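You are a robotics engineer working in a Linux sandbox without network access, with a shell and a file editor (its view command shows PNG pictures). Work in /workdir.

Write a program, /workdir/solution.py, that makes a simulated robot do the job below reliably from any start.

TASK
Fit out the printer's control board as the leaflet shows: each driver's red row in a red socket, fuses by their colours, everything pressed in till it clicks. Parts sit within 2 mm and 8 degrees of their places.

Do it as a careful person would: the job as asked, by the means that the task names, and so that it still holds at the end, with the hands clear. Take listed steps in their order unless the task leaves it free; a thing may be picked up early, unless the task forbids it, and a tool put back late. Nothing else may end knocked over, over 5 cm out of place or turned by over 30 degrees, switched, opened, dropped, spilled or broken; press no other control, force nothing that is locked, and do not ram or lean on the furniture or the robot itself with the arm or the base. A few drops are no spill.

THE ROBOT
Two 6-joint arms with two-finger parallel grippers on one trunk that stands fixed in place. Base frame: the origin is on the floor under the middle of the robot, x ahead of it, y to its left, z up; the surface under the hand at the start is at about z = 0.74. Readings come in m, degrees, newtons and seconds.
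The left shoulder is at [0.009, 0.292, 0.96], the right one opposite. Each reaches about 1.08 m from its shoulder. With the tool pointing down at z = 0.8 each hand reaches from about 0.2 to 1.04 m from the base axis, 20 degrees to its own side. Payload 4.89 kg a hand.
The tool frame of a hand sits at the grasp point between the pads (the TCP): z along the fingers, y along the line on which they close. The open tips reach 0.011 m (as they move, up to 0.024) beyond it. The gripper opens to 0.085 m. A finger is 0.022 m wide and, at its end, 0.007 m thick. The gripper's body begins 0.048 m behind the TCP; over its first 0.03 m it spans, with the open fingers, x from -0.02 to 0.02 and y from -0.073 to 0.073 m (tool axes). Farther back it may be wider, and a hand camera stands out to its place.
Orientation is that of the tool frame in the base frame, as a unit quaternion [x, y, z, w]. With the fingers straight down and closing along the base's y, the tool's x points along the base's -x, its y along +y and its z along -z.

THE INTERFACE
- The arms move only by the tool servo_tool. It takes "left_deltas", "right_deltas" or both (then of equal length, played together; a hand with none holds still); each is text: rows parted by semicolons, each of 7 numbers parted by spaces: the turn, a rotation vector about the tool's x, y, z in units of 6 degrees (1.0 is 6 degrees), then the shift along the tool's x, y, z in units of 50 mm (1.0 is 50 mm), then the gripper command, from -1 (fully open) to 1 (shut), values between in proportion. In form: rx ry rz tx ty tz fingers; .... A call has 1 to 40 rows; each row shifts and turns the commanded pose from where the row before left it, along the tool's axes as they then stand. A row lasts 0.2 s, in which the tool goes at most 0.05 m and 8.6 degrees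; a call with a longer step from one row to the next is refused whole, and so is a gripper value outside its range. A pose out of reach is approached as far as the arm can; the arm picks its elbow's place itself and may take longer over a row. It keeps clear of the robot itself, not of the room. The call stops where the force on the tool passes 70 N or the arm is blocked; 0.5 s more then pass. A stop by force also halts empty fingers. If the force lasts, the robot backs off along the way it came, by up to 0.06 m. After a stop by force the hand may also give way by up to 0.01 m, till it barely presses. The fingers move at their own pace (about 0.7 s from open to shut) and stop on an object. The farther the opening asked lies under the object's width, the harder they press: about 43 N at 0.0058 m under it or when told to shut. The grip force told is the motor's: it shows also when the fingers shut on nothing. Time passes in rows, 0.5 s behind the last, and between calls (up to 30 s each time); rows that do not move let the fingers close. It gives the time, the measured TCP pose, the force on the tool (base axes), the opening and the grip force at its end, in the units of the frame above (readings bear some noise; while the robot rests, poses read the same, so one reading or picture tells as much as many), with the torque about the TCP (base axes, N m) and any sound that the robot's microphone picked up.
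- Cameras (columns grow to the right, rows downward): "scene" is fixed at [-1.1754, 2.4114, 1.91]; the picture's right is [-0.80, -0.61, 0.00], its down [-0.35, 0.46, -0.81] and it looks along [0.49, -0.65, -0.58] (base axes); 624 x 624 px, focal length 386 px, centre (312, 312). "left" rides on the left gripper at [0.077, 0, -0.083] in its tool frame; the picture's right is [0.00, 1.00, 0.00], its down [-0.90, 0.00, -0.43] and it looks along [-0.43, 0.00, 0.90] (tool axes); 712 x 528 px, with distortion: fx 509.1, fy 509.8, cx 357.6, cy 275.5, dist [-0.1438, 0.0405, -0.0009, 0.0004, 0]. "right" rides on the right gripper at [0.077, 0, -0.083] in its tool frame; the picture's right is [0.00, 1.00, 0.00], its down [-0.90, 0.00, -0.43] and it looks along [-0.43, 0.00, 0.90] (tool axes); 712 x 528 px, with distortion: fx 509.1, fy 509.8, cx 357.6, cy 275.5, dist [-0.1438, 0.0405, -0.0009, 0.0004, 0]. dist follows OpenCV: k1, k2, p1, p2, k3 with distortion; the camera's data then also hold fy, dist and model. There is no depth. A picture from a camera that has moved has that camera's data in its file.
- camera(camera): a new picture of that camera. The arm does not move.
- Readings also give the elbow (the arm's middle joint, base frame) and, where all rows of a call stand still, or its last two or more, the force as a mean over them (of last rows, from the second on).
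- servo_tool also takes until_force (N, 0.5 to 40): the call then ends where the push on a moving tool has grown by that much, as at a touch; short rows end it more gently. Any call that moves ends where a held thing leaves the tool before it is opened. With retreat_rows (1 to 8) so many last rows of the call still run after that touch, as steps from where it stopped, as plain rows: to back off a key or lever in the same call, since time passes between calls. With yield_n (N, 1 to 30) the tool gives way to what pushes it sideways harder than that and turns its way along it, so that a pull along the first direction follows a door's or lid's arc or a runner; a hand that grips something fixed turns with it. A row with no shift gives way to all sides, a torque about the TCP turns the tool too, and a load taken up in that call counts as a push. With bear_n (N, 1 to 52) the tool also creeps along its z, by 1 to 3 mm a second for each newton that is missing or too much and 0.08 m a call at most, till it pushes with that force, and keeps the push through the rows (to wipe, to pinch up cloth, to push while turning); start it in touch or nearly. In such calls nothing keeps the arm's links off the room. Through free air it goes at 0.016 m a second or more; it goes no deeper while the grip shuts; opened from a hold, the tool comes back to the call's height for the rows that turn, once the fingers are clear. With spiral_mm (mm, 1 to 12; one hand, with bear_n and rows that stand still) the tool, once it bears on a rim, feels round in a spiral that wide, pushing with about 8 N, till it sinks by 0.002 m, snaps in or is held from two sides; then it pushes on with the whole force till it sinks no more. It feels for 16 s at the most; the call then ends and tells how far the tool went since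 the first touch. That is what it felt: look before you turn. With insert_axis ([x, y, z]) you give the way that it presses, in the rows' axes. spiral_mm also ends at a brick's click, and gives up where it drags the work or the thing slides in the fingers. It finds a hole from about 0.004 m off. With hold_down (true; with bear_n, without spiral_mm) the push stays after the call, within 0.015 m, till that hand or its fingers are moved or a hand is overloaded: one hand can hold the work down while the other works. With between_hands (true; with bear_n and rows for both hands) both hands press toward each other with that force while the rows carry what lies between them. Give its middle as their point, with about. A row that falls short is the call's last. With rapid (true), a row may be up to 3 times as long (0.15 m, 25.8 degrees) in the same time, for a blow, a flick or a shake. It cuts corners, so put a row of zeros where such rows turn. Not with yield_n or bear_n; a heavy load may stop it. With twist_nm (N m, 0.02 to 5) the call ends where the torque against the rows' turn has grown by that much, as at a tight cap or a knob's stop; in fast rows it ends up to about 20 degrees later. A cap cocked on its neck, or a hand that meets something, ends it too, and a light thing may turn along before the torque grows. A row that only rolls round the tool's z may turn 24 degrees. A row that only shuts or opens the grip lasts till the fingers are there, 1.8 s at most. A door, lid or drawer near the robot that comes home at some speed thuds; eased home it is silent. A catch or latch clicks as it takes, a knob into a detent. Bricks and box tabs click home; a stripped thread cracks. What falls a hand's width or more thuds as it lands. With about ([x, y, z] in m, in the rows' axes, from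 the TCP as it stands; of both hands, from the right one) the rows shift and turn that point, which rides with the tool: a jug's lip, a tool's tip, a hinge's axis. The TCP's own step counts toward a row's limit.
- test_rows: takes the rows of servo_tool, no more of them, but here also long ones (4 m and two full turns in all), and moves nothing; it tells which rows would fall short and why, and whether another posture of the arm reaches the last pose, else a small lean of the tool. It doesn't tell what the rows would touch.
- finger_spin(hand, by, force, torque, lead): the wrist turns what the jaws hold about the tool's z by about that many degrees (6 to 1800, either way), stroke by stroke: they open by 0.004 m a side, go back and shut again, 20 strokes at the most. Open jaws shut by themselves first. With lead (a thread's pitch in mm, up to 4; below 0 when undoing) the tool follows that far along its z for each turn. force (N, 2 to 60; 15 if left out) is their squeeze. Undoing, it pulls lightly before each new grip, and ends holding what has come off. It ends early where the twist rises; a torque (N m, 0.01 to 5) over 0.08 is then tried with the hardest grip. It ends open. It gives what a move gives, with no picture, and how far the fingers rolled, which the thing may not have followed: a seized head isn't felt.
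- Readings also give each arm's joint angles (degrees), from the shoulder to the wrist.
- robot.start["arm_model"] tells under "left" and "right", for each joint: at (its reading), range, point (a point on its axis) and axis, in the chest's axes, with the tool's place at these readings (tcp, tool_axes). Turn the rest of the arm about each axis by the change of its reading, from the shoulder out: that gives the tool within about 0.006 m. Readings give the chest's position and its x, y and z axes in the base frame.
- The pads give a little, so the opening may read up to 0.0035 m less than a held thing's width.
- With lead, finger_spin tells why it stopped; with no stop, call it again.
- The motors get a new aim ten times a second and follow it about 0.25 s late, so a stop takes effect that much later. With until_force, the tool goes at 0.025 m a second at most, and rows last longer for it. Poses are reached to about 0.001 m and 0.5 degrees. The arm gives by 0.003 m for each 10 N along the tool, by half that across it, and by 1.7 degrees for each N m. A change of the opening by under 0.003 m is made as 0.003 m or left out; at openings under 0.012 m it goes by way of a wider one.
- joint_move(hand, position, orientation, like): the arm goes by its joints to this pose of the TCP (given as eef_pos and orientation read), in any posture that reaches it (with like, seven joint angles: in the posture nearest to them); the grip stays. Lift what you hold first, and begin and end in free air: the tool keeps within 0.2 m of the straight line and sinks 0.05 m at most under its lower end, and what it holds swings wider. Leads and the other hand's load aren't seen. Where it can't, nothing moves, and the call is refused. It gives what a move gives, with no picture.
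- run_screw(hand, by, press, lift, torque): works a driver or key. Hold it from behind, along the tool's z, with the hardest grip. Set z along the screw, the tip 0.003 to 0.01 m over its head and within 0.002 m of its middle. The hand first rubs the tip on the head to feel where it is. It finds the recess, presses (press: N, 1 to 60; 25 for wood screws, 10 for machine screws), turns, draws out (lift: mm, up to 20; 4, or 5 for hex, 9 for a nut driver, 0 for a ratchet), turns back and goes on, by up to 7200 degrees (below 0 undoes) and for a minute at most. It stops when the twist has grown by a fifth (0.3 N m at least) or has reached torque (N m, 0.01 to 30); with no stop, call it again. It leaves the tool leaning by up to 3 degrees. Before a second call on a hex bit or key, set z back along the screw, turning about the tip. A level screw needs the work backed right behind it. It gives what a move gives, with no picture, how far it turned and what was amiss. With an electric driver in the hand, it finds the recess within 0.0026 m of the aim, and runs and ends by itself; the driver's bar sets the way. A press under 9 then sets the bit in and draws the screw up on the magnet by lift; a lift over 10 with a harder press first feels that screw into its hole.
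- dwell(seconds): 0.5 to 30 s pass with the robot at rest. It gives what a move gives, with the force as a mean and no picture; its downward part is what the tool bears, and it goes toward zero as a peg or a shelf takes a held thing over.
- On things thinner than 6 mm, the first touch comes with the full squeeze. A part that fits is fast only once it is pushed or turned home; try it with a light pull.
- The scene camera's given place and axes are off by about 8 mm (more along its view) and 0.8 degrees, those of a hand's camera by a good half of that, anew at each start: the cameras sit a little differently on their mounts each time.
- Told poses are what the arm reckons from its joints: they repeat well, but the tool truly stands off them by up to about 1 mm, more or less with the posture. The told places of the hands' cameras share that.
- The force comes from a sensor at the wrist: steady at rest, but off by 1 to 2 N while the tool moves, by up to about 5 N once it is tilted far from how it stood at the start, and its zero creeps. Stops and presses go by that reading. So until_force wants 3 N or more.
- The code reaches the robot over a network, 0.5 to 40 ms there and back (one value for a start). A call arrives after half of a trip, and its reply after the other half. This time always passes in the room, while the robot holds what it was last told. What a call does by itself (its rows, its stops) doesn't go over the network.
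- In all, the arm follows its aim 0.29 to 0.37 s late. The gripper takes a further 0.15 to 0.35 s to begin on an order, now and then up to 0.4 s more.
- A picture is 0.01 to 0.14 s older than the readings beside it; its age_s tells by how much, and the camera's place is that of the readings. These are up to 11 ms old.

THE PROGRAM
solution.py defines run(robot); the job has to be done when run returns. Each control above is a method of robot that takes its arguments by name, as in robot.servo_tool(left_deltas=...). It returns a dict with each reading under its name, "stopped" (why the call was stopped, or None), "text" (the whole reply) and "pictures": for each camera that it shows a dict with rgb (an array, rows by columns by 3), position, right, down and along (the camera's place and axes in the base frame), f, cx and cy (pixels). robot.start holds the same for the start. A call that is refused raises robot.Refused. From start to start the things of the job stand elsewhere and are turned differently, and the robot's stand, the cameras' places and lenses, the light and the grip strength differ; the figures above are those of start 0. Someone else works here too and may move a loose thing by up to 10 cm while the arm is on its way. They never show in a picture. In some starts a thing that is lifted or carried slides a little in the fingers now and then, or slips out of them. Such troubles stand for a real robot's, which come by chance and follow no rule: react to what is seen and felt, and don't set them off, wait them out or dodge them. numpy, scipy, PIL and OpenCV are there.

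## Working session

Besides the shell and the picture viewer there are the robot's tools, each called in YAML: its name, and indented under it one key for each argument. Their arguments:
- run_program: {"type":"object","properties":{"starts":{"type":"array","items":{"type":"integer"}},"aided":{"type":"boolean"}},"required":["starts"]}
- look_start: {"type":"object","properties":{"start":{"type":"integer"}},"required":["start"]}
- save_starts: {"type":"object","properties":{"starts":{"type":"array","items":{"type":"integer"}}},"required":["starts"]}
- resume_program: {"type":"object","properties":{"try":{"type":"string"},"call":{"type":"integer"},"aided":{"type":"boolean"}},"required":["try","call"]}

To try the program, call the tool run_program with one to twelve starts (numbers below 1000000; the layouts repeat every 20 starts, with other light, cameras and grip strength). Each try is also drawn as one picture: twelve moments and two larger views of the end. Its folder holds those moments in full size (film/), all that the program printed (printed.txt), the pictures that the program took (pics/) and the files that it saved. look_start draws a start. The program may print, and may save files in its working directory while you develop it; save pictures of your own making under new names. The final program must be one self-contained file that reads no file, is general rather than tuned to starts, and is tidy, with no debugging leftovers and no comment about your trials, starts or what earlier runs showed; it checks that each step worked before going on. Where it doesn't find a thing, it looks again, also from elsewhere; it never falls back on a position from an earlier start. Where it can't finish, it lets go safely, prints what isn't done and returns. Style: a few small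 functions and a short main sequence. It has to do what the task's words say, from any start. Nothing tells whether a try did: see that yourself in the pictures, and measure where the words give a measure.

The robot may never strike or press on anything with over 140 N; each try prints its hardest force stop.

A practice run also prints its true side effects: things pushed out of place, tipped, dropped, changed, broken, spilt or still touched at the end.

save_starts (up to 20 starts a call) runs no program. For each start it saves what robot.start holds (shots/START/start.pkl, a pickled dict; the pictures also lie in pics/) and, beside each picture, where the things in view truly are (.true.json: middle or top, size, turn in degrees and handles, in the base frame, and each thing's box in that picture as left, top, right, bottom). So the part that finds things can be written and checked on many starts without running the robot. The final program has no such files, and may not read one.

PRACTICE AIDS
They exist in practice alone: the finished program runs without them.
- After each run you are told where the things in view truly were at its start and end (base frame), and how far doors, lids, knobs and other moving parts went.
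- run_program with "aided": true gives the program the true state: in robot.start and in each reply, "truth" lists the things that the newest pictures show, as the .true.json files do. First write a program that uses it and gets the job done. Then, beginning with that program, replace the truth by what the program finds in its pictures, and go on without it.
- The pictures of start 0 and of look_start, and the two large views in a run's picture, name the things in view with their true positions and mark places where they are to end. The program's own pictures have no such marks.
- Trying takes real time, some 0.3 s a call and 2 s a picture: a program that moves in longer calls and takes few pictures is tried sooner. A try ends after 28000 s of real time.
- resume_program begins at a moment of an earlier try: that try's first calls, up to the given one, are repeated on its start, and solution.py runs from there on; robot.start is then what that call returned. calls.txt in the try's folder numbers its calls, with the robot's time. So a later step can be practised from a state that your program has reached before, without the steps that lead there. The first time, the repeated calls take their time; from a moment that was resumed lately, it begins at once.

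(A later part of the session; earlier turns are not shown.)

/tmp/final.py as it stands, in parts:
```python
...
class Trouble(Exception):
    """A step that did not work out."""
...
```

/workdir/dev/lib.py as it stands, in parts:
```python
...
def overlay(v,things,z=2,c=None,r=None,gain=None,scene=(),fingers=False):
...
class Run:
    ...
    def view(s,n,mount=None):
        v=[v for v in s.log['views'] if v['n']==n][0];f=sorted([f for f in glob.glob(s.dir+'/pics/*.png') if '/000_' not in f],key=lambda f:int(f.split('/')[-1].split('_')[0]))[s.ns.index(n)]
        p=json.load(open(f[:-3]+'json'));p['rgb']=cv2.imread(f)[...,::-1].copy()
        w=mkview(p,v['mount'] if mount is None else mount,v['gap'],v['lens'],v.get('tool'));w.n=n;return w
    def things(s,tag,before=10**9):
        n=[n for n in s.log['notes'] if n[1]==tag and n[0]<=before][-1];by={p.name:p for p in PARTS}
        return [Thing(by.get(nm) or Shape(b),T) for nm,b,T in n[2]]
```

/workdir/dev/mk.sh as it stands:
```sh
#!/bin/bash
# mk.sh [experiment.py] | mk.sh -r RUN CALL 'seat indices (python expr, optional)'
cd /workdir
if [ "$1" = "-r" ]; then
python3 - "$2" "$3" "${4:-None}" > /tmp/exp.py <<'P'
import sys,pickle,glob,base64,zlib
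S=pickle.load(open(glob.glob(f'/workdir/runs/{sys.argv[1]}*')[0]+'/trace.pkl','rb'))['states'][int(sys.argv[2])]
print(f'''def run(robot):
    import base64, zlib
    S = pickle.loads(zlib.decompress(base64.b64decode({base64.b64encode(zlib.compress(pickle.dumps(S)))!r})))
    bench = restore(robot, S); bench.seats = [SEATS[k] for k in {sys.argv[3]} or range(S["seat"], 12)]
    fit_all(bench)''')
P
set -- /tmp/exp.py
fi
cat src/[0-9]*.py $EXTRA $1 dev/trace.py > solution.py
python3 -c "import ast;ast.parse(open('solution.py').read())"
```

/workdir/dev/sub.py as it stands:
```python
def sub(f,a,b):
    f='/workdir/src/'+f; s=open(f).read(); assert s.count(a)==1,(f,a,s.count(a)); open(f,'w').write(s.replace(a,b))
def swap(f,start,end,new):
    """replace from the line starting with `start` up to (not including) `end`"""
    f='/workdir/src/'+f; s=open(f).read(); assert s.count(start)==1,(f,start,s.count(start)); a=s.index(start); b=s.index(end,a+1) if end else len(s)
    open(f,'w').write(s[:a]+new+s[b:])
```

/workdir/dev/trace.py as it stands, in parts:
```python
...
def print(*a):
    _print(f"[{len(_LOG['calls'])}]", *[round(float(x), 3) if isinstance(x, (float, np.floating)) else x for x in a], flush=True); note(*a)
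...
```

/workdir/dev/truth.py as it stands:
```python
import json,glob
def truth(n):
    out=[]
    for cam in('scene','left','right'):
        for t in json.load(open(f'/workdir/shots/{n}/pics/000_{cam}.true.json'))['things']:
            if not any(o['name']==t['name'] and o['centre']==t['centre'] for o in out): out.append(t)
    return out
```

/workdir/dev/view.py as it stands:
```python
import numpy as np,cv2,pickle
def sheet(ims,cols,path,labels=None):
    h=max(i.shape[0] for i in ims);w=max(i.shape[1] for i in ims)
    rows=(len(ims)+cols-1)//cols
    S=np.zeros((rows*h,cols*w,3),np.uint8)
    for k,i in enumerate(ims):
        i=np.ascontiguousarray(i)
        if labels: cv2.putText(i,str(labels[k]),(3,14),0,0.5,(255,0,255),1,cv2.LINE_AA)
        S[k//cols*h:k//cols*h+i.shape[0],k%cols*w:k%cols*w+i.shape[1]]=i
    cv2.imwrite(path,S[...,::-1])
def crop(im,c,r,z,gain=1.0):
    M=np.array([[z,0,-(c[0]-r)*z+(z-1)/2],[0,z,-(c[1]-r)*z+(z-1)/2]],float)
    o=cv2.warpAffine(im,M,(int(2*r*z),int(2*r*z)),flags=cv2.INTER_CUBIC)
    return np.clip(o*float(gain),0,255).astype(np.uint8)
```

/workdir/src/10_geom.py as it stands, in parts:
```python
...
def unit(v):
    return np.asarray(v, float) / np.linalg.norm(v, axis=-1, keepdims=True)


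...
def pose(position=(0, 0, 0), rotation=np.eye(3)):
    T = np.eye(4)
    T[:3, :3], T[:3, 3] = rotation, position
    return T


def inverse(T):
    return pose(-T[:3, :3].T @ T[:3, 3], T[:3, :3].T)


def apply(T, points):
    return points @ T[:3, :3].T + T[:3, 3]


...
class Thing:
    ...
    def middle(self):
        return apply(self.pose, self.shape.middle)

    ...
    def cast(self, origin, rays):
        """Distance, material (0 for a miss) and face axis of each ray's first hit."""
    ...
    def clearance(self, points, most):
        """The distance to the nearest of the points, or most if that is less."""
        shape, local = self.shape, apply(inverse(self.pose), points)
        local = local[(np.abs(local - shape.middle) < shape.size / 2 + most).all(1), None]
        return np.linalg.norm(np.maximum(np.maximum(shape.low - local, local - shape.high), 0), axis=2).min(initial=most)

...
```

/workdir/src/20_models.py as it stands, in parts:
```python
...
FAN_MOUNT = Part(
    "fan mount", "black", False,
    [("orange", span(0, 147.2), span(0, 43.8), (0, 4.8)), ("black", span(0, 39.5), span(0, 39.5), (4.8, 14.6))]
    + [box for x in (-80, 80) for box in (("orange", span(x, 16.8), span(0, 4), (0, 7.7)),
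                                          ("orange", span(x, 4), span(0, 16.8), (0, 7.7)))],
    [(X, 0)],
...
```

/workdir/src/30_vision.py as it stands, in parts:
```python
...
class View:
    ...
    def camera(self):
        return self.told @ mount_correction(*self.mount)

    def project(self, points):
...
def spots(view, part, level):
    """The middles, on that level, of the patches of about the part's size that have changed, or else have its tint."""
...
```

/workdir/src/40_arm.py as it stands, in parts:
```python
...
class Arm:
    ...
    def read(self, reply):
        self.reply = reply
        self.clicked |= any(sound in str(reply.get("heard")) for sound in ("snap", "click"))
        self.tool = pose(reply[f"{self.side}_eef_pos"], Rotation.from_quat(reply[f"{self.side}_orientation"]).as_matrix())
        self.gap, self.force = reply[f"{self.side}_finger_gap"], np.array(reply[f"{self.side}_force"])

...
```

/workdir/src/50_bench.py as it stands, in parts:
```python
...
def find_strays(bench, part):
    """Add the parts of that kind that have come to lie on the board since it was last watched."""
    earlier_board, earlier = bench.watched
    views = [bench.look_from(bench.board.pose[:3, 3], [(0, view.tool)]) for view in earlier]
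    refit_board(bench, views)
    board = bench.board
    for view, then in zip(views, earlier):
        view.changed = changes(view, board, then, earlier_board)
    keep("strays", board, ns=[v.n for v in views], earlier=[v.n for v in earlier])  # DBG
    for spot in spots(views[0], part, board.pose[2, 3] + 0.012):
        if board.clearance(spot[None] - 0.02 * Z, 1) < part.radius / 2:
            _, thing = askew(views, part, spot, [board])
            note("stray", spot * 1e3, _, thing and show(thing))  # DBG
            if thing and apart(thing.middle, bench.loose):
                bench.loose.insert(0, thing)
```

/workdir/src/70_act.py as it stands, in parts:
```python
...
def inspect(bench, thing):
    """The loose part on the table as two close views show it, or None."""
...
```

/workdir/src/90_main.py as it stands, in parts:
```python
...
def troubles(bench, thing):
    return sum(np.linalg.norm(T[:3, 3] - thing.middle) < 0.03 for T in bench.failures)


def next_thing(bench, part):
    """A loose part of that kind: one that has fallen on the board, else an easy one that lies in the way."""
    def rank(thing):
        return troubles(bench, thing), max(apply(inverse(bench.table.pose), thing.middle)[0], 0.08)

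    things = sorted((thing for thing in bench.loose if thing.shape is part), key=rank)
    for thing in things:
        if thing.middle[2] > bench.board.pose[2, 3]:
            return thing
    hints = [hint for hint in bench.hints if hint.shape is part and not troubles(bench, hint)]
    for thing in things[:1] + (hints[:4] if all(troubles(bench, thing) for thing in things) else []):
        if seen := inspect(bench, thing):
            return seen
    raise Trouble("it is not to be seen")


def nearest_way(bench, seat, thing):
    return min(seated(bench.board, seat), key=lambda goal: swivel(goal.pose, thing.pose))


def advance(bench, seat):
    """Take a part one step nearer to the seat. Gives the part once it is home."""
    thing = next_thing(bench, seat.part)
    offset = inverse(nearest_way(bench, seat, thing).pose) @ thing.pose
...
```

run_program:
  starts: [41,43,44,45,46,48,50,51]
  aided: true

```text
start 41: the program ran to its end; ended at 2017 s after 871 calls; force stops 0; side effects: none; picture: runs/040_start41/film.png
truly, at the start (base frame, m): control unit middle [0.904, -0.174, 0.786], turned 96.0 degrees; stepper driver middle [0.907, -0.023, 0.747], turned 87.0 degrees; stepper driver middle [0.72, 0.062, 0.751], turned 81.0 degrees; stepper driver middle [0.852, 0.003, 0.751], turned -93.0 degrees; stepper driver middle [0.946, 0.026, 0.747], turned 141.0 degrees; stepper driver middle [0.971, -0.04, 0.747], turned -21.0 degrees; red fuse middle [0.927, -0.402, 0.742], turned 27.0 degrees; blue fuse middle [0.706, -0.165, 0.742], turned -59.0 degrees; yellow fuse middle [0.818, -0.417, 0.742], turned -128.0 degrees; relay middle [0.687, -0.334, 0.748], turned 160.0 degrees; terminal plug middle [0.722, -0.236, 0.746], turned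 -165.0 degrees; terminal plug middle [0.757, -0.373, 0.746], turned 158.0 degrees; fan mount middle [0.765, -0.115, 0.747], turned -86.0 degrees; fuse rack middle [0.852, -0.32, 0.745], turned -90.0 degrees
truly, at the end (base frame, m): control unit middle [0.904, -0.174, 0.786], turned 96.0 degrees; stepper driver middle [0.884, -0.176, 0.807], turned 97.0 degrees; stepper driver middle [0.89, -0.232, 0.807], turned 96.0 degrees; stepper driver middle [0.887, -0.204, 0.807], turned 96.0 degrees; stepper driver middle [0.881, -0.149, 0.807], turned 96.0 degrees; stepper driver middle [0.878, -0.121, 0.807], turned 97.0 degrees; red fuse middle [0.937, -0.245, 0.805], turned -84.0 degrees; blue fuse middle [0.935, -0.219, 0.805], turned -84.0 degrees; yellow fuse middle [0.932, -0.193, 0.805], turned -84.0 degrees; relay middle [0.93, -0.159, 0.81], turned 97.0 degrees; terminal plug middle [0.931, -0.129, 0.805], turned 96.0 degrees; terminal plug middle [0.928, -0.099, 0.805], turned 96.0 degrees; fan mount middle [0.884, -0.176, 0.833], turned -84.0 degrees; fuse rack middle [0.852, -0.32, 0.745], turned -90.0 degrees; control board leaflet middle [1.148, -0.221, 0.873], turned -79.0 degrees
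truly, parts that move: shipping carton back bottom flap turns from 90 (shut) to 0 (open) degrees: 0 at the start, 0 to 0 on the way, 0 at the end; shipping carton back wall turns from 90 (shut) to 0 (open) degrees: 178 at the start, 178 to 178 on the way, 178 at the end; shipping carton right wall turns from 90 (shut) to 0 (open) degrees: 2 at the start, 2 to 2 on the way, 2 at the end; shipping carton back top flap turns from 90 (shut) to 0 (open) degrees: 0 at the start, 0 to 0 on the way, 0 at the end; shipping carton right top flap turns from 90 (shut) to 0 (open) degrees: -0 at the start, -0 to -0 on the way, -0 at the end; shipping carton right bottom flap turns from 90 (shut) to 0 (open) degrees: -0 at the start, -0 to -0 on the way, -0 at the end
[785] fan mount: it is not to be seen
[871] All parts have clicked into their seats.
[871] cpu 277.076

start 43: the program ran to its end; ended at 1830 s after 812 calls; force stops 0; side effects: none; picture: runs/040_start43/film.png
truly, at the start (base frame, m): control unit middle [0.836, -0.156, 0.786], turned -81.0 degrees; stepper driver middle [0.736, 0.0, 0.747], turned 63.0 degrees; stepper driver middle [0.657, 0.013, 0.747], turned -158.0 degrees; stepper driver middle [0.926, 0.012, 0.747], turned 93.0 degrees; stepper driver middle [0.729, 0.047, 0.747], turned -67.0 degrees; stepper driver middle [0.793, -0.002, 0.751], turned 83.0 degrees; red fuse middle [0.903, -0.345, 0.742], turned 77.0 degrees; blue fuse middle [0.725, -0.384, 0.742], turned -133.0 degrees; yellow fuse middle [0.894, -0.43, 0.742], turned 131.0 degrees; relay middle [0.686, -0.475, 0.748], turned -178.0 degrees; terminal plug middle [0.77, -0.491, 0.746], turned -164.0 degrees; terminal plug middle [0.937, -0.264, 0.746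], turned 0.0 degrees; fan mount middle [0.655, -0.134, 0.747], turned -101.0 degrees; fuse rack middle [0.802, -0.32, 0.745], turned -90.0 degrees; red tape gun middle [0.816, 0.209, 0.769], turned 10.0 degrees
truly, at the end (base frame, m): control unit middle [0.836, -0.156, 0.786], turned -81.0 degrees; stepper driver middle [0.856, -0.153, 0.807], turned -82.0 degrees; stepper driver middle [0.848, -0.098, 0.807], turned -82.0 degrees; stepper driver middle [0.865, -0.208, 0.807], turned -82.0 degrees; stepper driver middle [0.852, -0.125, 0.807], turned -82.0 degrees; stepper driver middle [0.86, -0.181, 0.807], turned -82.0 degrees; red fuse middle [0.801, -0.087, 0.805], turned 99.0 degrees; blue fuse middle [0.805, -0.112, 0.805], turned -81.0 degrees; yellow fuse middle [0.809, -0.138, 0.805], turned -81.0 degrees; relay middle [0.811, -0.172, 0.81], turned -82.0 degrees; terminal plug middle [0.811, -0.202, 0.805], turned -82.0 degrees; terminal plug middle [0.815, -0.232, 0.805], turned -82.0 degrees; fan mount middle [0.856, -0.153, 0.833], turned -81.0 degrees; fuse rack middle [0.802, -0.32, 0.745], turned -90.0 degrees; control board leaflet middle [1.112, -0.096, 0.873], turned -93.0 degrees; red tape gun middle [0.816, 0.209, 0.769], turned 10.0 degrees
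truly, parts that move: shipping carton left bottom flap turns from 90 (shut) to 0 (open) degrees: 0 at the start, 0 to 0 on the way, 0 at the end; shipping carton right bottom flap turns from 90 (shut) to 0 (open) degrees: -0 at the start, -0 to -0 on the way, -0 at the end; shipping carton back bottom flap turns from 90 (shut) to 0 (open) degrees: 0 at the start, 0 to 0 on the way, 0 at the end; shipping carton back wall turns from 90 (shut) to 0 (open) degrees: 178 at the start, 178 to 178 on the way, 178 at the end; shipping carton right wall turns from 90 (shut) to 0 (open) degrees: 2 at the start, 2 to 2 on the way, 2 at the end; shipping carton back top flap turns from 90 (shut) to 0 (open) degrees: 0 at the start, 0 to 0 on the way, 0 at the end; shipping carton right top flap turns from 90 (shut) to 0 (open) degrees: -0 at the start, -0 to -0 on the way, -0 at the end
[812] All parts have clicked into their seats.
[812] cpu 205.702

start 44: the program ran to its end; ended at 2210 s after 915 calls; force stops 0; side effects: none; picture: runs/040_start44/film.png
truly, at the start (base frame, m): control unit middle [0.845, -0.188, 0.786], turned -105.0 degrees; stepper driver middle [0.745, 0.017, 0.747], turned -107.0 degrees; stepper driver middle [0.65, -0.027, 0.747], turned -82.0 degrees; stepper driver middle [0.908, -0.037, 0.751], turned -83.0 degrees; stepper driver middle [0.858, 0.016, 0.747], turned 109.0 degrees; stepper driver middle [0.765, -0.034, 0.747], turned 148.0 degrees; red fuse middle [0.836, -0.339, 0.745], turned 96.0 degrees; blue fuse middle [0.732, -0.317, 0.744], turned 121.0 degrees; yellow fuse middle [0.753, -0.441, 0.742], turned -40.0 degrees; relay middle [0.785, -0.497, 0.748], turned 140.0 degrees; terminal plug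 middle [0.922, -0.336, 0.746], turned -109.0 degrees; terminal plug middle [0.926, -0.415, 0.746], turned -155.0 degrees; fan mount middle [0.695, -0.186, 0.747], turned 100.0 degrees; fuse rack middle [0.756, -0.349, 0.745], turned -84.0 degrees; red tape gun middle [0.816, 0.159, 0.769], turned 10.0 degrees; shipping carton right bottom flap middle [0.7, 0.365, 0.744], turned to -0.0 degrees (shut 90.0, open 0.0)
truly, at the end (base frame, m): control unit middle [0.845, -0.188, 0.786], turned -105.0 degrees; stepper driver middle [0.871, -0.166, 0.807], turned -105.0 degrees; stepper driver middle [0.878, -0.139, 0.807], turned -105.0 degrees; stepper driver middle [0.85, -0.247, 0.807], turned -105.0 degrees; stepper driver middle [0.857, -0.22, 0.807], turned -105.0 degrees; stepper driver middle [0.864, -0.193, 0.807], turned -104.0 degrees; red fuse middle [0.84, -0.11, 0.805], turned -105.0 degrees; blue fuse middle [0.833, -0.135, 0.805], turned -105.0 degrees; yellow fuse middle [0.827, -0.16, 0.805], turned -105.0 degrees; relay middle [0.816, -0.193, 0.81], turned 75.0 degrees; terminal plug middle [0.803, -0.22, 0.805], turned -105.0 degrees; terminal plug middle [0.796, -0.249, 0.805], turned -105.0 degrees; fan mount middle [0.864, -0.193, 0.833], turned -105.0 degrees; control board leaflet middle [1.075, -0.256, 0.873], turned -85.0 degrees; fuse rack middle [0.755, -0.347, 0.745], turned -83.0 degrees; red tape gun middle [0.816, 0.159, 0.769], turned 10.0 degrees
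truly, parts that move: shipping carton right bottom flap turns from 90 (shut) to 0 (open) degrees: -0 at the start, -0 to -0 on the way, -0 at the end; shipping carton back bottom flap turns from 90 (shut) to 0 (open) degrees: 0 at the start, 0 to 0 on the way, 0 at the end; shipping carton back wall turns from 90 (shut) to 0 (open) degrees: 178 at the start, 178 to 178 on the way, 178 at the end; shipping carton right wall turns from 90 (shut) to 0 (open) degrees: 2 at the start, 2 to 2 on the way, 2 at the end; shipping carton back top flap turns from 90 (shut) to 0 (open) degrees: 0 at the start, 0 to 0 on the way, 0 at the end; shipping carton right top flap turns from 90 (shut) to 0 (open) degrees: -0 at the start, -0 to -0 on the way, -0 at the end
[206] driver: it is not in the fingers
[427] red fuse: it is not in the fingers
[915] All parts have clicked into their seats.
[915] cpu 331.117

start 45: the program ran to its end; ended at 1772 s after 850 calls; force stops 0; side effects: none; picture: runs/040_start45/film.png
truly, at the start (base frame, m): control unit middle [0.684, 0.521, 0.786], turned 96.0 degrees; stepper driver middle [0.558, 0.428, 0.747], turned -113.0 degrees; stepper driver middle [0.42, 0.495, 0.747], turned 52.0 degrees; stepper driver middle [0.523, 0.598, 0.747], turned 34.0 degrees; stepper driver middle [0.457, 0.642, 0.747], turned -99.0 degrees; stepper driver middle [0.596, 0.67, 0.747], turned 88.0 degrees; red fuse middle [0.863, 0.464, 0.742], turned -43.0 degrees; blue fuse middle [0.74, 0.36, 0.745], turned -131.0 degrees; yellow fuse middle [0.842, 0.345, 0.742], turned -135.0 degrees; relay middle [0.924, 0.295, 0.748], turned -88.0 degrees; terminal plug middle [0.631, 0.363, 0.746], turned 172.0 degrees; terminal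 plug middle [0.817, 0.278, 0.746], turned -116.0 degrees; fan mount middle [0.528, 0.363, 0.747], turned 145.0 degrees
truly, at the end (base frame, m): control unit middle [0.684, 0.521, 0.786], turned 96.0 degrees; red fuse middle [0.717, 0.45, 0.805], turned -84.0 degrees; blue fuse middle [0.714, 0.476, 0.805], turned 96.0 degrees; yellow fuse middle [0.711, 0.502, 0.805], turned 96.0 degrees; relay middle [0.709, 0.536, 0.81], turned 97.0 degrees; terminal plug middle [0.711, 0.566, 0.805], turned 96.0 degrees; terminal plug middle [0.708, 0.596, 0.805], turned 96.0 degrees; fan mount middle [0.664, 0.519, 0.833], turned 96.0 degrees; fuse rack middle [0.758, 0.376, 0.745], turned -45.0 degrees; control board leaflet middle [0.775, 0.789, 0.873], turned -45.0 degrees; motor shaft middle [0.432, -0.805, 0.809], turned to -0.0 degrees (shut 0.0, open 360.0); double gear middle [0.566, -0.651, 0.751], turned -135.0 degrees; double gear middle [0.502, -0.714, 0.751], turned -135.0 degrees; output gear middle [0.566, -0.778, 0.76], turned -135.0 degrees; gearbox frame middle [0.392, -0.845, 0.8], turned -135.0 degrees
truly, parts that move: shipping carton right bottom flap turns from 90 (shut) to 0 (open) degrees: -0 at the start, -0 to -0 on the way, -0 at the end; shipping carton right wall turns from 90 (shut) to 0 (open) degrees: 2 at the start, 2 to 2 on the way, 2 at the end; shipping carton back bottom flap turns from 90 (shut) to 0 (open) degrees: 0 at the start, 0 to 0 on the way, 0 at the end; shipping carton back wall turns from 90 (shut) to 0 (open) degrees: 178 at the start, 178 to 178 on the way, 178 at the end; shipping carton right top flap turns from 90 (shut) to 0 (open) degrees: -0 at the start, -0 to -0 on the way, -0 at the end; shipping carton back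 top flap turns from 90 (shut) to 0 (open) degrees: 0 at the start, 0 to 0 on the way, 0 at the end; motor shaft turns from 0 (shut) to 360 (open) degrees: -0 at the start, -0 to -0 on the way, -0 at the end
[317] driver: it is not in the fingers
[850] All parts have clicked into their seats.
[850] cpu 224.189

start 46: the program ran to its end; ended at 2042 s after 753 calls; force stops 0; side effects: none; picture: runs/040_start46/film.png
truly, at the start (base frame, m): control unit middle [0.832, -0.16, 0.786], turned -90.0 degrees; stepper driver middle [0.648, -0.14, 0.747], turned -143.0 degrees; stepper driver middle [0.805, 0.025, 0.747], turned -84.0 degrees; stepper driver middle [0.927, -0.045, 0.747], turned 88.0 degrees; stepper driver middle [0.712, -0.01, 0.747], turned 135.0 degrees; stepper driver middle [0.875, 0.028, 0.747], turned -85.0 degrees; red fuse middle [0.867, -0.287, 0.744], turned 133.0 degrees; blue fuse middle [0.787, -0.413, 0.742], turned -33.0 degrees; yellow fuse middle [0.784, -0.332, 0.745], turned 46.0 degrees; relay middle [0.953, -0.359, 0.748], turned -31.0 degrees; terminal plug middle [0.639, -0.288, 0.746], turned -64.0 degrees; terminal plug middle [0.651, -0.21, 0.746], turned 86.0 degrees; fan mount middle [0.716, -0.167, 0.747], turned 91.0 degrees; fuse rack middle [0.802, -0.32, 0.745], turned -90.0 degrees; red tape gun middle [0.816, 0.209, 0.769], turned 10.0 degrees
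truly, at the end (base frame, m): control unit middle [0.837, -0.162, 0.786], turned -87.0 degrees; stepper driver middle [0.855, -0.105, 0.807], turned -87.0 degrees; stepper driver middle [0.857, -0.161, 0.807], turned -87.0 degrees; stepper driver middle [0.86, -0.217, 0.807], turned -87.0 degrees; stepper driver middle [0.856, -0.133, 0.807], turned -87.0 degrees; stepper driver middle [0.859, -0.189, 0.807], turned -87.0 degrees; red fuse middle [0.858, -0.287, 0.742], turned -177.0 degrees; blue fuse middle [0.787, -0.413, 0.742], turned -33.0 degrees; yellow fuse middle [0.784, -0.332, 0.745], turned 46.0 degrees; relay middle [0.953, -0.359, 0.748], turned -31.0 degrees; terminal plug middle [0.639, -0.288, 0.746], turned -64.0 degrees; terminal plug middle [0.651, -0.21, 0.746], turned 86.0 degrees; fan mount middle [0.716, -0.167, 0.747], turned 91.0 degrees; fuse rack middle [0.802, -0.32, 0.745], turned -90.0 degrees; control board leaflet middle [1.135, -0.136, 0.873], turned -98.0 degrees; shipping carton left bottom flap middle [0.7, 0.625, 0.748], turned to 0.0 degrees (shut 90.0, open 0.0)
truly, parts that move: shipping carton left bottom flap turns from 90 (shut) to 0 (open) degrees: 0 at the start, 0 to 0 on the way, 0 at the end; shipping carton right wall turns from 90 (shut) to 0 (open) degrees: 2 at the start, 2 to 2 on the way, 2 at the end; shipping carton back bottom flap turns from 90 (shut) to 0 (open) degrees: 0 at the start, 0 to 0 on the way, 0 at the end; shipping carton back wall turns from 90 (shut) to 0 (open) degrees: 178 at the start, 178 to 178 on the way, 178 at the end; shipping carton right bottom flap turns from 90 (shut) to 0 (open) degrees: -0 at the start, -0 to -0 on the way, -0 at the end; shipping carton back top flap turns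 from 90 (shut) to 0 (open) degrees: 0 at the start, 0 to 0 on the way, 0 at the end; shipping carton right top flap turns from 90 (shut) to 0 (open) degrees: -0 at the start, -0 to -0 on the way, -0 at the end
[406] red fuse: it is not in the fingers
[450] red fuse: it is not in the fingers
[494] red fuse: it is not in the fingers
[541] red fuse: it does not come free
[582] red fuse: it is not in the fingers
[626] red fuse: it is not in the fingers
[667] red fuse: it is not in the fingers
[708] red fuse: it is not in the fingers
[752] red fuse: it is not in the fingers
[753] Stopped: the red fuse could not be fitted. Not fitted: red fuse, blue fuse, yellow fuse, relay, plug, plug, fan mount.
[753] cpu 605.563

start 48: the program ran to its end; ended at 2462 s after 1017 calls; force stops 0; side effects: none; picture: runs/040_start48/film.png
truly, at the start (base frame, m): control unit middle [0.846, -0.16, 0.786], turned -90.0 degrees; stepper driver middle [0.78, 0.023, 0.747], turned -5.0 degrees; stepper driver middle [0.838, 0.023, 0.747], turned -177.0 degrees; stepper driver middle [0.744, -0.027, 0.747], turned 167.0 degrees; stepper driver middle [0.898, 0.014, 0.747], turned 137.0 degrees; stepper driver middle [0.958, -0.001, 0.747], turned -74.0 degrees; red fuse middle [0.808, -0.386, 0.742], turned -19.0 degrees; blue fuse middle [0.644, -0.25, 0.742], turned -97.0 degrees; yellow fuse middle [0.9, -0.336, 0.745], turned -80.0 degrees; relay middle [0.639, -0.354, 0.748], turned -130.0 degrees; terminal plug middle [0.828, -0.467, 0.746], turned -50.0 degrees; terminal plug middle [0.72, -0.438, 0.746], turned -68.0 degrees; fan mount middle [0.675, -0.071, 0.747], turned 89.0 degrees; red tape gun middle [0.816, 0.209, 0.769], turned 10.0 degrees
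truly, at the end (base frame, m): control unit middle [0.848, -0.16, 0.786], turned -90.0 degrees; stepper driver middle [0.868, -0.104, 0.807], turned -91.0 degrees; stepper driver middle [0.868, -0.16, 0.807], turned -91.0 degrees; stepper driver middle [0.868, -0.132, 0.807], turned -91.0 degrees; stepper driver middle [0.868, -0.188, 0.807], turned -91.0 degrees; stepper driver middle [0.868, -0.216, 0.807], turned -90.0 degrees; red fuse middle [0.824, -0.086, 0.805], turned 90.0 degrees; blue fuse middle [0.823, -0.112, 0.805], turned -90.0 degrees; yellow fuse middle [0.823, -0.138, 0.805], turned 90.0 degrees; relay middle [0.821, -0.172, 0.81], turned -91.0 degrees; terminal plug middle [0.815, -0.232, 0.805], turned -91.0 degrees; terminal plug middle [0.815, -0.202, 0.805], turned -91.0 degrees; fan mount middle [0.868, -0.16, 0.833], turned 90.0 degrees; fuse rack middle [0.871, -0.316, 0.745], turned -80.0 degrees; control board leaflet middle [1.111, -0.138, 0.873], turned -92.0 degrees; red tape gun middle [0.816, 0.209, 0.769], turned 10.0 degrees
truly, parts that move: shipping carton left bottom flap turns from 90 (shut) to 0 (open) degrees: 0 at the start, 0 to 0 on the way, 0 at the end; shipping carton right bottom flap turns from 90 (shut) to 0 (open) degrees: -0 at the start, -0 to -0 on the way, -0 at the end; shipping carton back bottom flap turns from 90 (shut) to 0 (open) degrees: 0 at the start, 0 to 0 on the way, 0 at the end; shipping carton right wall turns from 90 (shut) to 0 (open) degrees: 2 at the start, 2 to 2 on the way, 2 at the end; shipping carton back top flap turns from 90 (shut) to 0 (open) degrees: 0 at the start, 0 to 0 on the way, 0 at the end; shipping carton right top flap turns from 90 (shut) to 0 (open) degrees: -0 at the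 start, -0 to -0 on the way, -0 at the end; shipping carton back wall turns from 90 (shut) to 0 (open) degrees: 178 at the start, 178 to 178 on the way, 178 at the end
[79] driver: it is not in the fingers
[620] yellow fuse: it is not in the fingers
[669] yellow fuse: it is not in the fingers
[1017] All parts have clicked into their seats.
[1017] cpu 411.112

start 50: the program ran to its end; ended at 1763 s after 834 calls; force stops 0; side effects: none; picture: runs/040_start50/film.png
truly, at the start (base frame, m): control unit middle [0.835, -0.24, 0.786], turned 7.0 degrees; stepper driver middle [0.895, -0.045, 0.747], turned 56.0 degrees; stepper driver middle [0.804, 0.014, 0.747], turned -89.0 degrees; stepper driver middle [0.747, -0.064, 0.747], turned 31.0 degrees; stepper driver middle [0.887, -0.002, 0.747], turned 87.0 degrees; stepper driver middle [0.824, -0.034, 0.747], turned 31.0 degrees; blue fuse middle [0.678, -0.451, 0.742], turned 127.0 degrees; relay middle [0.688, -0.3, 0.748], turned 123.0 degrees; terminal plug middle [0.636, -0.291, 0.746], turned -178.0 degrees; terminal plug middle [0.644, -0.236, 0.746], turned 68.0 degrees; fan mount middle [0.665, -0.052, 0.747], turned -76.0 degrees; red tape gun middle [0.816, 0.159, 0.769], turned 10.0 degrees; shipping carton right bottom flap middle [0.7, 0.365, 0.744], turned to -0.0 degrees (shut 90.0, open 0.0); shipping carton back bottom flap middle [0.696, 0.395, 0.751], turned to 0.0 degrees (shut 90.0, open 0.0); shipping carton right wall middle [0.782, 0.365, 0.744], turned to 2.0 degrees (shut 90.0, open 0.0); shipping carton back wall middle [0.782, 0.395, 0.751], turned to 178.0 degrees (shut 90.0, open 0.0)
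truly, at the end (base frame, m): control unit middle [0.835, -0.24, 0.786], turned 7.0 degrees; stepper driver middle [0.86, -0.217, 0.807], turned 7.0 degrees; stepper driver middle [0.805, -0.223, 0.807], turned 7.0 degrees; stepper driver middle [0.777, -0.227, 0.807], turned 7.0 degrees; stepper driver middle [0.832, -0.22, 0.807], turned 7.0 degrees; stepper driver middle [0.888, -0.213, 0.807], turned 7.0 degrees; red fuse middle [0.764, -0.273, 0.805], turned 7.0 degrees; blue fuse middle [0.79, -0.271, 0.805], turned 7.0 degrees; yellow fuse middle [0.816, -0.267, 0.805], turned 7.0 degrees; relay middle [0.85, -0.266, 0.81], turned 7.0 degrees; terminal plug middle [0.881, -0.267, 0.805], turned 7.0 degrees; terminal plug middle [0.91, -0.264, 0.805], turned 7.0 degrees; fan mount middle [0.832, -0.22, 0.833], turned 7.0 degrees; fuse rack middle [0.802, -0.37, 0.745], turned -90.0 degrees; control board leaflet middle [1.12, -0.178, 0.873], turned -93.0 degrees
truly, parts that move: shipping carton right bottom flap turns from 90 (shut) to 0 (open) degrees: -0 at the start, -0 to -0 on the way, -0 at the end; shipping carton back bottom flap turns from 90 (shut) to 0 (open) degrees: 0 at the start, 0 to 0 on the way, 0 at the end; shipping carton right wall turns from 90 (shut) to 0 (open) degrees: 2 at the start, 2 to 2 on the way, 2 at the end; shipping carton back wall turns from 90 (shut) to 0 (open) degrees: 178 at the start, 178 to 178 on the way, 178 at the end; shipping carton left bottom flap turns from 90 (shut) to 0 (open) degrees: 0 at the start, 0 to 0 on the way, 0 at the end; shipping carton right top flap turns from 90 (shut) to 0 (open) degrees: -0 at the start, -0 to -0 on the way, -0 at the end
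[332] driver: it is not to be seen
[834] All parts have clicked into their seats.
[834] cpu 265.977

start 51: the program ran to its end; ended at 1877 s after 817 calls; force stops 1, the hardest at 70 N; side effects: none; picture: runs/040_start51/film.png
truly, at the start (base frame, m): control unit middle [0.844, -0.185, 0.786], turned -94.0 degrees; stepper driver middle [0.709, -0.046, 0.747], turned 56.0 degrees; stepper driver middle [0.773, 0.019, 0.747], turned -88.0 degrees; stepper driver middle [0.661, -0.1, 0.747], turned -170.0 degrees; stepper driver middle [0.878, 0.041, 0.747], turned -80.0 degrees; stepper driver middle [0.869, -0.021, 0.747], turned 105.0 degrees; red fuse middle [0.882, -0.4, 0.742], turned 121.0 degrees; blue fuse middle [0.7, -0.184, 0.742], turned -101.0 degrees; yellow fuse middle [0.877, -0.337, 0.743], turned 83.0 degrees; terminal plug middle [0.728, -0.457, 0.746], turned -76.0 degrees; terminal plug middle [0.677, -0.224, 0.746], turned 131.0 degrees; fan mount middle [0.91, -0.482, 0.747], turned -18.0 degrees; red tape gun middle [0.816, 0.159, 0.769], turned 10.0 degrees; shipping carton right bottom flap middle [0.7, 0.365, 0.744], turned to -0.0 degrees (shut 90.0, open 0.0)
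truly, at the end (base frame, m): control unit middle [0.844, -0.185, 0.786], turned -94.0 degrees; stepper driver middle [0.866, -0.159, 0.807], turned -94.0 degrees; stepper driver middle [0.864, -0.187, 0.807], turned -94.0 degrees; stepper driver middle [0.867, -0.131, 0.807], turned -94.0 degrees; stepper driver middle [0.86, -0.243, 0.807], turned -94.0 degrees; stepper driver middle [0.862, -0.215, 0.807], turned -94.0 degrees; red fuse middle [0.824, -0.11, 0.805], turned -94.0 degrees; blue fuse middle [0.822, -0.136, 0.805], turned -94.0 degrees; yellow fuse middle [0.821, -0.162, 0.805], turned -94.0 degrees; relay middle [0.816, -0.196, 0.81], turned -94.0 degrees; terminal plug middle [0.806, -0.255, 0.805], turned -94.0 degrees; terminal plug middle [0.808, -0.225, 0.805], turned -94.0 degrees; fan mount middle [0.864, -0.187, 0.833], turned -94.0 degrees; fuse rack middle [0.855, -0.366, 0.745], turned -91.0 degrees; red tape gun middle [0.816, 0.159, 0.769], turned 10.0 degrees; control board leaflet middle [1.119, -0.244, 0.873], turned -89.0 degrees
truly, parts that move: shipping carton right bottom flap turns from 90 (shut) to 0 (open) degrees: -0 at the start, -0 to -0 on the way, -0 at the end; shipping carton left bottom flap turns from 90 (shut) to 0 (open) degrees: 0 at the start, 0 to 0 on the way, 0 at the end; shipping carton right wall turns from 90 (shut) to 0 (open) degrees: 2 at the start, 2 to 2 on the way, 2 at the end; shipping carton back bottom flap turns from 90 (shut) to 0 (open) degrees: 0 at the start, 0 to 0 on the way, 0 at the end; shipping carton back top flap turns from 90 (shut) to 0 (open) degrees: 0 at the start, 0 to 0 on the way, 0 at the end; shipping carton back wall turns from 90 (shut) to 0 (open) degrees: 178 at the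 start, 178 to 178 on the way, 178 at the end; shipping carton right top flap turns from 90 (shut) to 0 (open) degrees: -0 at the start, -0 to -0 on the way, -0 at the end
[817] All parts have clicked into their seats.
[817] cpu 219.392
```

```bash
cd /workdir; awk -F'[][]' '$2>=385' runs/040_start46/notes.txt | grep -v "part \|hint \|rack \|leaflet\|refit\|aligned\|board " | cut -c1-200 | head -70
```

```text
[395] confirm 1.01 [-0.15 -0.02  0.34]
[395] == checkpoint red fuse
[402] raw 0.97 red fuse [ 867.49 -286.05  744.27] tilt 87.9 xz -1.00 yz -0.00 yaw -32.6 low 1.8
[402] inspect 0.97 red fuse [ 867.49 -286.05  742.51] tilt 87.9 xz -1.00 yz -0.00 yaw -32.6 low 0.0 [-0.5  -1.87  0.08]
[402] plan 35.991 25.135 0.0 0.0 red fuse [663.91 -16.17 743.51] tilt 87.9 xz -1.00 yz -0.00 yaw -32.4 low 1.0
[404] lower [-0.5   0.25  1.93] [-1.4 -0.1  2.4] None
[406] closed 0.0 25.135 [-0.5  0.2  1.7] [0.5  0.35 4.13] 39.4
[406] red fuse: it is not in the fingers
[445] stray [ 860.74 -258.29  805.88] 0.616 red fuse [ 862.08 -258.31  805.75] tilt 92.4 xz 0.19 yz -0.98 yaw -176.7 low 55.5
[445] == checkpoint red fuse
[445] offset [-173.36  -56.96    2.94] 92.61
[445] plan 30.682 19.763 0.0 0.0 red fuse [664.12 -15.81 751.24] tilt 92.4 xz 0.19 yz -0.98 yaw -176.5 low 1.0
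[448] lower [ 1.14 -0.19  0.7 ] [-0.5 -0.1  0.1] None
[450] closed 0.0 19.763 [-0.4  0.   0. ] [ 1.14 -0.19  0.7 ] 43.3
[450] red fuse: it is not in the fingers
[489] stray [ 860.41 -258.2   805.69] 0.754 red fuse [ 857.38 -251.92  814.93] tilt 36.5 xz 0.38 yz -0.46 yaw 12.5 low 63.8
[489] == checkpoint red fuse
[489] offset [-168.54  -50.9     9.83] 89.975
[489] plan 31.696 5.5 22.55 22.55 red fuse [667.97 -15.6  752.11] tilt 36.5 xz 0.38 yz -0.46 yaw 12.7 low 1.0
[492] lower [ 0.34 -0.51 -1.18] [-0.4 -0.5 -0.2] None
[494] closed 0.0 5.5 [-0.5 -0.7 -0.3] [ 0.34 -0.51 -1.18] 43.6
[494] red fuse: it is not in the fingers
[532] stray [ 860.61 -258.62  805.71] 0.607 red fuse [ 860.84 -256.92  806.  ] tilt 92.7 xz 0.97 yz 0.25 yaw -176.8 low 60.5
[532] == checkpoint red fuse
[532] offset [171.8   56.24   3.48] 115.533
[532] plan 20.177 19.1 54.696 21.0 red fuse [669.65 -18.94 749.5 ] tilt 90.0 xz 0.00 yz 1.00 yaw 179.7 low 0.0
[534] lower [-0.57  0.98  0.46] [-2.  -0.5 -2.3] None
[536] closed 9.5 19.1 [-5.9 -0.8 -1.5] [-1.37  0.78  0.06] 53.9
[537] load [ 1.4 -2.5  9.3]
[541] red fuse: it does not come free
[578] stray [ 857.15 -259.21  805.97] 0.794 red fuse [ 856.62 -254.48  809.24] tilt 63.6 xz 0.17 yz -0.88 yaw -90.2 low 58.6
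[578] stray [ 845.02 -174.66  805.97] 0 None
[578] stray [ 825.12 -176.68  805.97] 0 None
[578] == checkpoint red fuse
[578] offset [-165.34  -38.84    4.88] 95.766
[578] plan 2.853 5.5 66.638 3.0 red fuse [809.46 -88.59 805.97] tilt 0.1 xz 0.00 yz 0.00 yaw -87.1 low 56.4
[580] lower [-0.45 -0.25  0.27] [-1.3  0.3 -0.2] None
[582] closed 0.0 5.5 [-1.3  0.4 -0.1] [-0.45 -0.25  0.27] 43.6
[582] red fuse: it is not in the fingers
[622] stray [ 856.82 -258.9   805.64] 0.805 red fuse [ 856.03 -252.64  812.36] tilt 63.7 xz 0.15 yz -0.88 yaw -92.3 low 61.7
[622] stray [ 844.74 -173.64  805.64] 0 None
[622] stray [ 824.98 -176.04  805.64] 0 None
[622] == checkpoint red fuse
[622] offset [-163.73  -38.68    8.41] 95.564
[622] plan 6.124 5.5 40.182 24.0 red fuse [809.34 -88.31 805.7 ] tilt 0.1 xz -0.00 yz 0.00 yaw -87.1 low 56.1
[624] lower [-1.37  0.45 -0.51] [-1.1  0.1  0.9] None
[626] closed 0.0 5.5 [-0.9  0.   0.9] [-1.37  0.45 -0.51] 43.2
[626] red fuse: it is not in the fingers
[663] stray [ 857.07 -259.25  805.98] 0.78 red fuse [ 856.93 -255.17  808.21] tilt 63.8 xz -0.32 yz -0.84 yaw -88.9 low 57.8
[663] stray [ 844.96 -175.65  805.98] 0 None
[663] stray [ 825.17 -175.71  805.98] 0 None
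[663] == checkpoint red fuse
[663] offset [166.11  39.16   3.87] 92.452
[663] plan 3.393 5.5 69.45 6.0 red fuse [809.26 -88.55 806.  ] tilt 0.1 xz -0.00 yz 0.00 yaw -87.1 low 56.4
[665] lower [-1.71  0.04 -0.12] [-1.4  0.2  0.3] None
[667] closed 0.0 5.5 [-1.7  0.1  0.1] [-1.81 -0.06 -0.12] 43.9
[667] red fuse: it is not in the fingers
[704] stray [ 856.83 -258.88  805.67] 0.8 red fuse [ 856.33 -254.04  809.23] tilt 63.9 xz 0.18 yz -0.88 yaw -89.4 low 58.6
[704] stray [ 844.88 -174.32  805.67] 0 None
[704] stray [ 824.88 -176.68  805.67] 0 None
[704] == checkpoint red fuse
[704] offset [-165.1   -38.79    5.22] 96.302
[704] plan 8.01 5.5 66.952 3.0 red fuse [809.3  -88.35 805.72] tilt 0.1 xz -0.00 yz 0.00 yaw -87.1 low 56.2
[706] lower [1.56 0.33 0.1 ] [-1.4  0.1 -0.5] None
[708] closed 0.0 5.5 [-1.5 -0.2 -0.4] [1.56 0.33 0.1 ] 42.7
[708] red fuse: it is not in the fingers
[748] stray [ 856.77 -259.24  805.8 ] 0.783 red fuse [ 855.76 -252.05  814.53] tilt 64.2 xz 0.16 yz -0.89 yaw -90.0 low 63.9
[748] stray [ 844.14 -173.28  805.8 ] 0 None
[748] stray [ 823.41 -166.55  805.8 ] 0 None
[748] == checkpoint red fuse
```

```bash
cd /workdir && python3 - <<'E'
exec(open('dev/lib.py').read())
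R=Run('040_start51')
for i,(n,k,r) in enumerate(R.calls):
    if r.get('stopped') and '70' in str(r['stopped']): print(i+1,n,{a:b for a,b in k.items() if 'deltas' not in a},r['stopped'][:300])
E
```

```text
755 servo_tool {'bear_n': 32, 'insert_axis': [0.001783278415960653, -0.005499201695849819, 0.9999832892097745]} stopped in row 4 (right hand): the force on the tool passed its limit at 70 N (the readings are from after the stop); the commanded pose is now the measured one
```

```bash
cd /workdir && cat > /tmp/v46.py <<'E'
exec(open('dev/lib.py').read())
R=Run('040_start46')
print([n for n in R.ns if 395<n<455])
for i in (1,20,40,395,398,402,404,406,412,420,445):
    for x in R.calls[i-1][2].get('truth',[]):
        if x['name'] in('red fuse','fuse rack','control unit'): print(i,x['name'],x['centre'],x['yaw'],x['tilt'],end=' | ')
    print()
th=R.things('inspect',402)[0]
ims=[]
for n in [n for n in R.ns if 395<n<=402]:
    v=R.view(n); ims.append(overlay(v,[th],3,v.project(th.middle).astype(int),80))
s=[x for x in R.log['notes'] if x[1]=='strays'][0]
for n in s[3]['ns'][:2]:
    v=R.view(n); ims.append(overlay(v,[],3,v.project(np.array([.86,-.258,.805])).astype(int),80))
cv2.imwrite('v/a.png',np.hstack(ims)[...,::-1])
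E
python3 /tmp/v46.py; awk -F'[][]' '$2>=745 && $2<=770' runs/040_start51/notes.txt | cut -c1-220
```

```text
[399, 402, 410, 413, 416, 419, 422, 425, 428, 431, 434, 439, 442, 445, 454]
1 control unit [0.832, -0.16, 0.786] -90.0 0 | 1 red fuse [0.867, -0.287, 0.744] 133.0 77 | 1 fuse rack [0.802, -0.32, 0.745] -90.0 0 | 
20 control unit [0.832, -0.16, 0.786] -90.0 0 | 20 red fuse [0.867, -0.287, 0.744] 133.0 77 | 20 fuse rack [0.802, -0.32, 0.745] -90.0 0 | 
40 control unit [0.832, -0.16, 0.786] -90.0 0 | 40 red fuse [0.867, -0.287, 0.744] 133.0 77 | 
395 control unit [0.832, -0.16, 0.786] -90.0 0 | 395 red fuse [0.867, -0.287, 0.744] 133.0 77 | 395 fuse rack [0.802, -0.32, 0.745] -90.0 0 | 
398 control unit [0.832, -0.16, 0.786] -90.0 0 | 398 red fuse [0.867, -0.287, 0.744] 133.0 77 | 398 fuse rack [0.802, -0.32, 0.745] -90.0 0 | 
402 control unit [0.832, -0.16, 0.786] -90.0 0 | 402 red fuse [0.867, -0.287, 0.744] 133.0 77 | 402 fuse rack [0.802, -0.32, 0.745] -90.0 0 | 
404 control unit [0.832, -0.16, 0.786] -90.0 0 | 404 red fuse [0.867, -0.287, 0.744] 133.0 77 | 404 fuse rack [0.802, -0.32, 0.745] -90.0 0 | 
406 control unit [0.832, -0.16, 0.786] -90.0 0 | 406 red fuse [0.859, -0.287, 0.743] -177.0 89 | 406 fuse rack [0.802, -0.32, 0.745] -90.0 0 | 
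412 control unit [0.832, -0.16, 0.786] -90.0 0 | 412 red fuse [0.858, -0.287, 0.742] -177.0 88 | 412 fuse rack [0.802, -0.32, 0.745] -90.0 0 | 
420 control unit [0.832, -0.16, 0.786] -90.0 0 | 420 fuse rack [0.802, -0.32, 0.745] -90.0 0 | 
445 control unit [0.832, -0.16, 0.786] -90.0 0 | 445 red fuse [0.858, -0.287, 0.742] -177.0 88 | 445 fuse rack [0.802, -0.32, 0.745] -90.0 0 | 
[745] lower [ 1.5 -1.4  8.1] [-0.5  0.4  1. ] stopped in row 6 (right hand): the force on the tool changed by as much as was a
[745] rim [ 0.72 -3.34  0.18] [ 0.41  0.07 -0.25] [-0.5  0.4  1. ] 11.6 None [([0.804, -0.255, 0.813], -95.0, 3)]
[748] sight held [-0.02  0.03  0.  ] [0.01 0.02 0.04] 0.626 board [-0.51 -0.11  0.3 ] 793.8 -0.084 0.608
[749] steer 0.723 [-0.04 -0.42 -0.27  0.32  0.34  0.12]
[750] steer 0.253 [-0.04 -0.42 -0.27 -0.18 -0.16  0.02]
[751] lower [-0.6  0.1  7. ] [-0.8  0.4  1.2] stopped in row 7 (right hand): the force on the tool changed by as much as was a
[751] touch [-0.22 -0.83 -1.41] [-0.58 -0.    0.27] [-0.8  0.4  1.2] 11.2 None [([0.806, -0.254, 0.812], -94.0, 1)]
[752] press 8 [ 806.2 -255.   839.3] [-2.2  0.4  8.1] None [ 0.6 -0.1] -1.617
[753] press 16 [ 806.6 -255.2  838.3] [-4.1 -1.1 15.6] None [-0.15  0.1 ] -2.617
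[754] press 24 [ 806.  -255.5  835.8] [-3.7 -1.6 21.4] None [-0.38  0.02] -5.117
[755] press 32 [ 805.8 -255.6  832.2] [-1.7  0.4  3.8] snap [-0.9  -0.38] -8.717
[757] pressed [ 0.37 -0.44 -8.72] [0.23 0.03 0.27] [-5.2 -0.2  2.3] 11.2 None [([0.806, -0.255, 0.805], -94.0, 1)]
[770] refit [-0.57 -0.43 -0.32] 0.554
[770] aligned 0.633
[770] confirm 0.816 [-0.17 -0.3   0.17]
[770] == checkpoint fan mount
```

View /workdir/v/a.png

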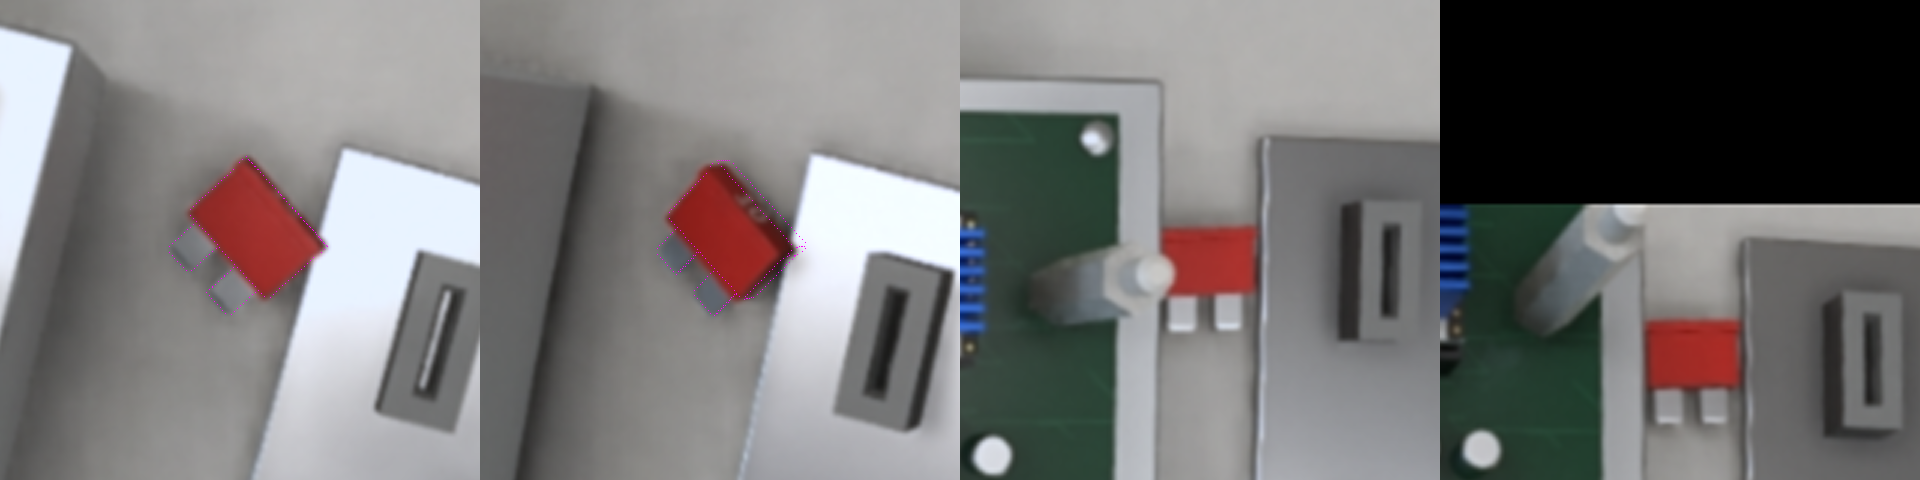

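```bash
cd /workdir && python3 - <<'E'
exec(open('dev/sub.py').read())
sub('50_bench.py','''    for spot in spots(views[0], part, board.pose[2, 3] + 0.012):
        if board.clearance(spot[None] - 0.02 * Z, 1) < part.radius / 2:
''','''    eye = views[0].camera[:3, 3]
    for spot in spots(views[0], part, board.pose[2, 3] + 0.012):
        jutting = part is FAN_MOUNT and board.clearance(spot[None] - 0.02 * Z, 1) < part.radius / 2
        if jutting or board.cast(eye, unit([spot - eye]))[1].any():
''')
swap('90_main.py','''def next_thing(''','''def nearest_way(''','''def next_thing(bench, part):
    """A loose part of that kind: one that has fallen on the board, else an easy one that lies in the way.

    Where more are seen than there can be, those that have given trouble are doubted.
    """
    def fallen(thing):
        return thing.middle[2] > bench.board.pose[2, 3]

    def rank(thing):
        depth = apply(inverse(bench.table.pose), thing.middle)[0]
        return troubles(bench, thing) - fallen(thing) * (1.5 if too_many else 100), max(depth, 0.08)

    things = [thing for thing in bench.loose if thing.shape is part]
    too_many = len(things) > sum(seat.part is part for seat in bench.seats)
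    things.sort(key=rank)
    hints = [hint for hint in bench.hints if hint.shape is part and not troubles(bench, hint)]
    for thing in things[:1] + (hints[:4] if all(troubles(bench, thing) for thing in things) else []):
        if seen := thing if fallen(thing) else inspect(bench, thing):
            return seen
    raise Trouble("it is not to be seen")


''')
E
awk -F'[][]' '$2>=406 && $2<=445' runs/040_start46/notes.txt | grep "red fuse" | cut -c1-200; dev/mk.sh -r 040_start46 395 '[5]'
```

```text
[406] red fuse: it is not in the fingers
[434] part 1.242 red fuse [ 859.43 -284.98  742.51] tilt 87.5 xz -1.00 yz -0.00 yaw 3.7 low -0.0
[445] stray [ 860.74 -258.29  805.88] 0.616 red fuse [ 862.08 -258.31  805.75] tilt 92.4 xz 0.19 yz -0.98 yaw -176.7 low 55.5
[445] == checkpoint red fuse
[445] plan 30.682 19.763 0.0 0.0 red fuse [664.12 -15.81 751.24] tilt 92.4 xz 0.19 yz -0.98 yaw -176.5 low 1.0
```

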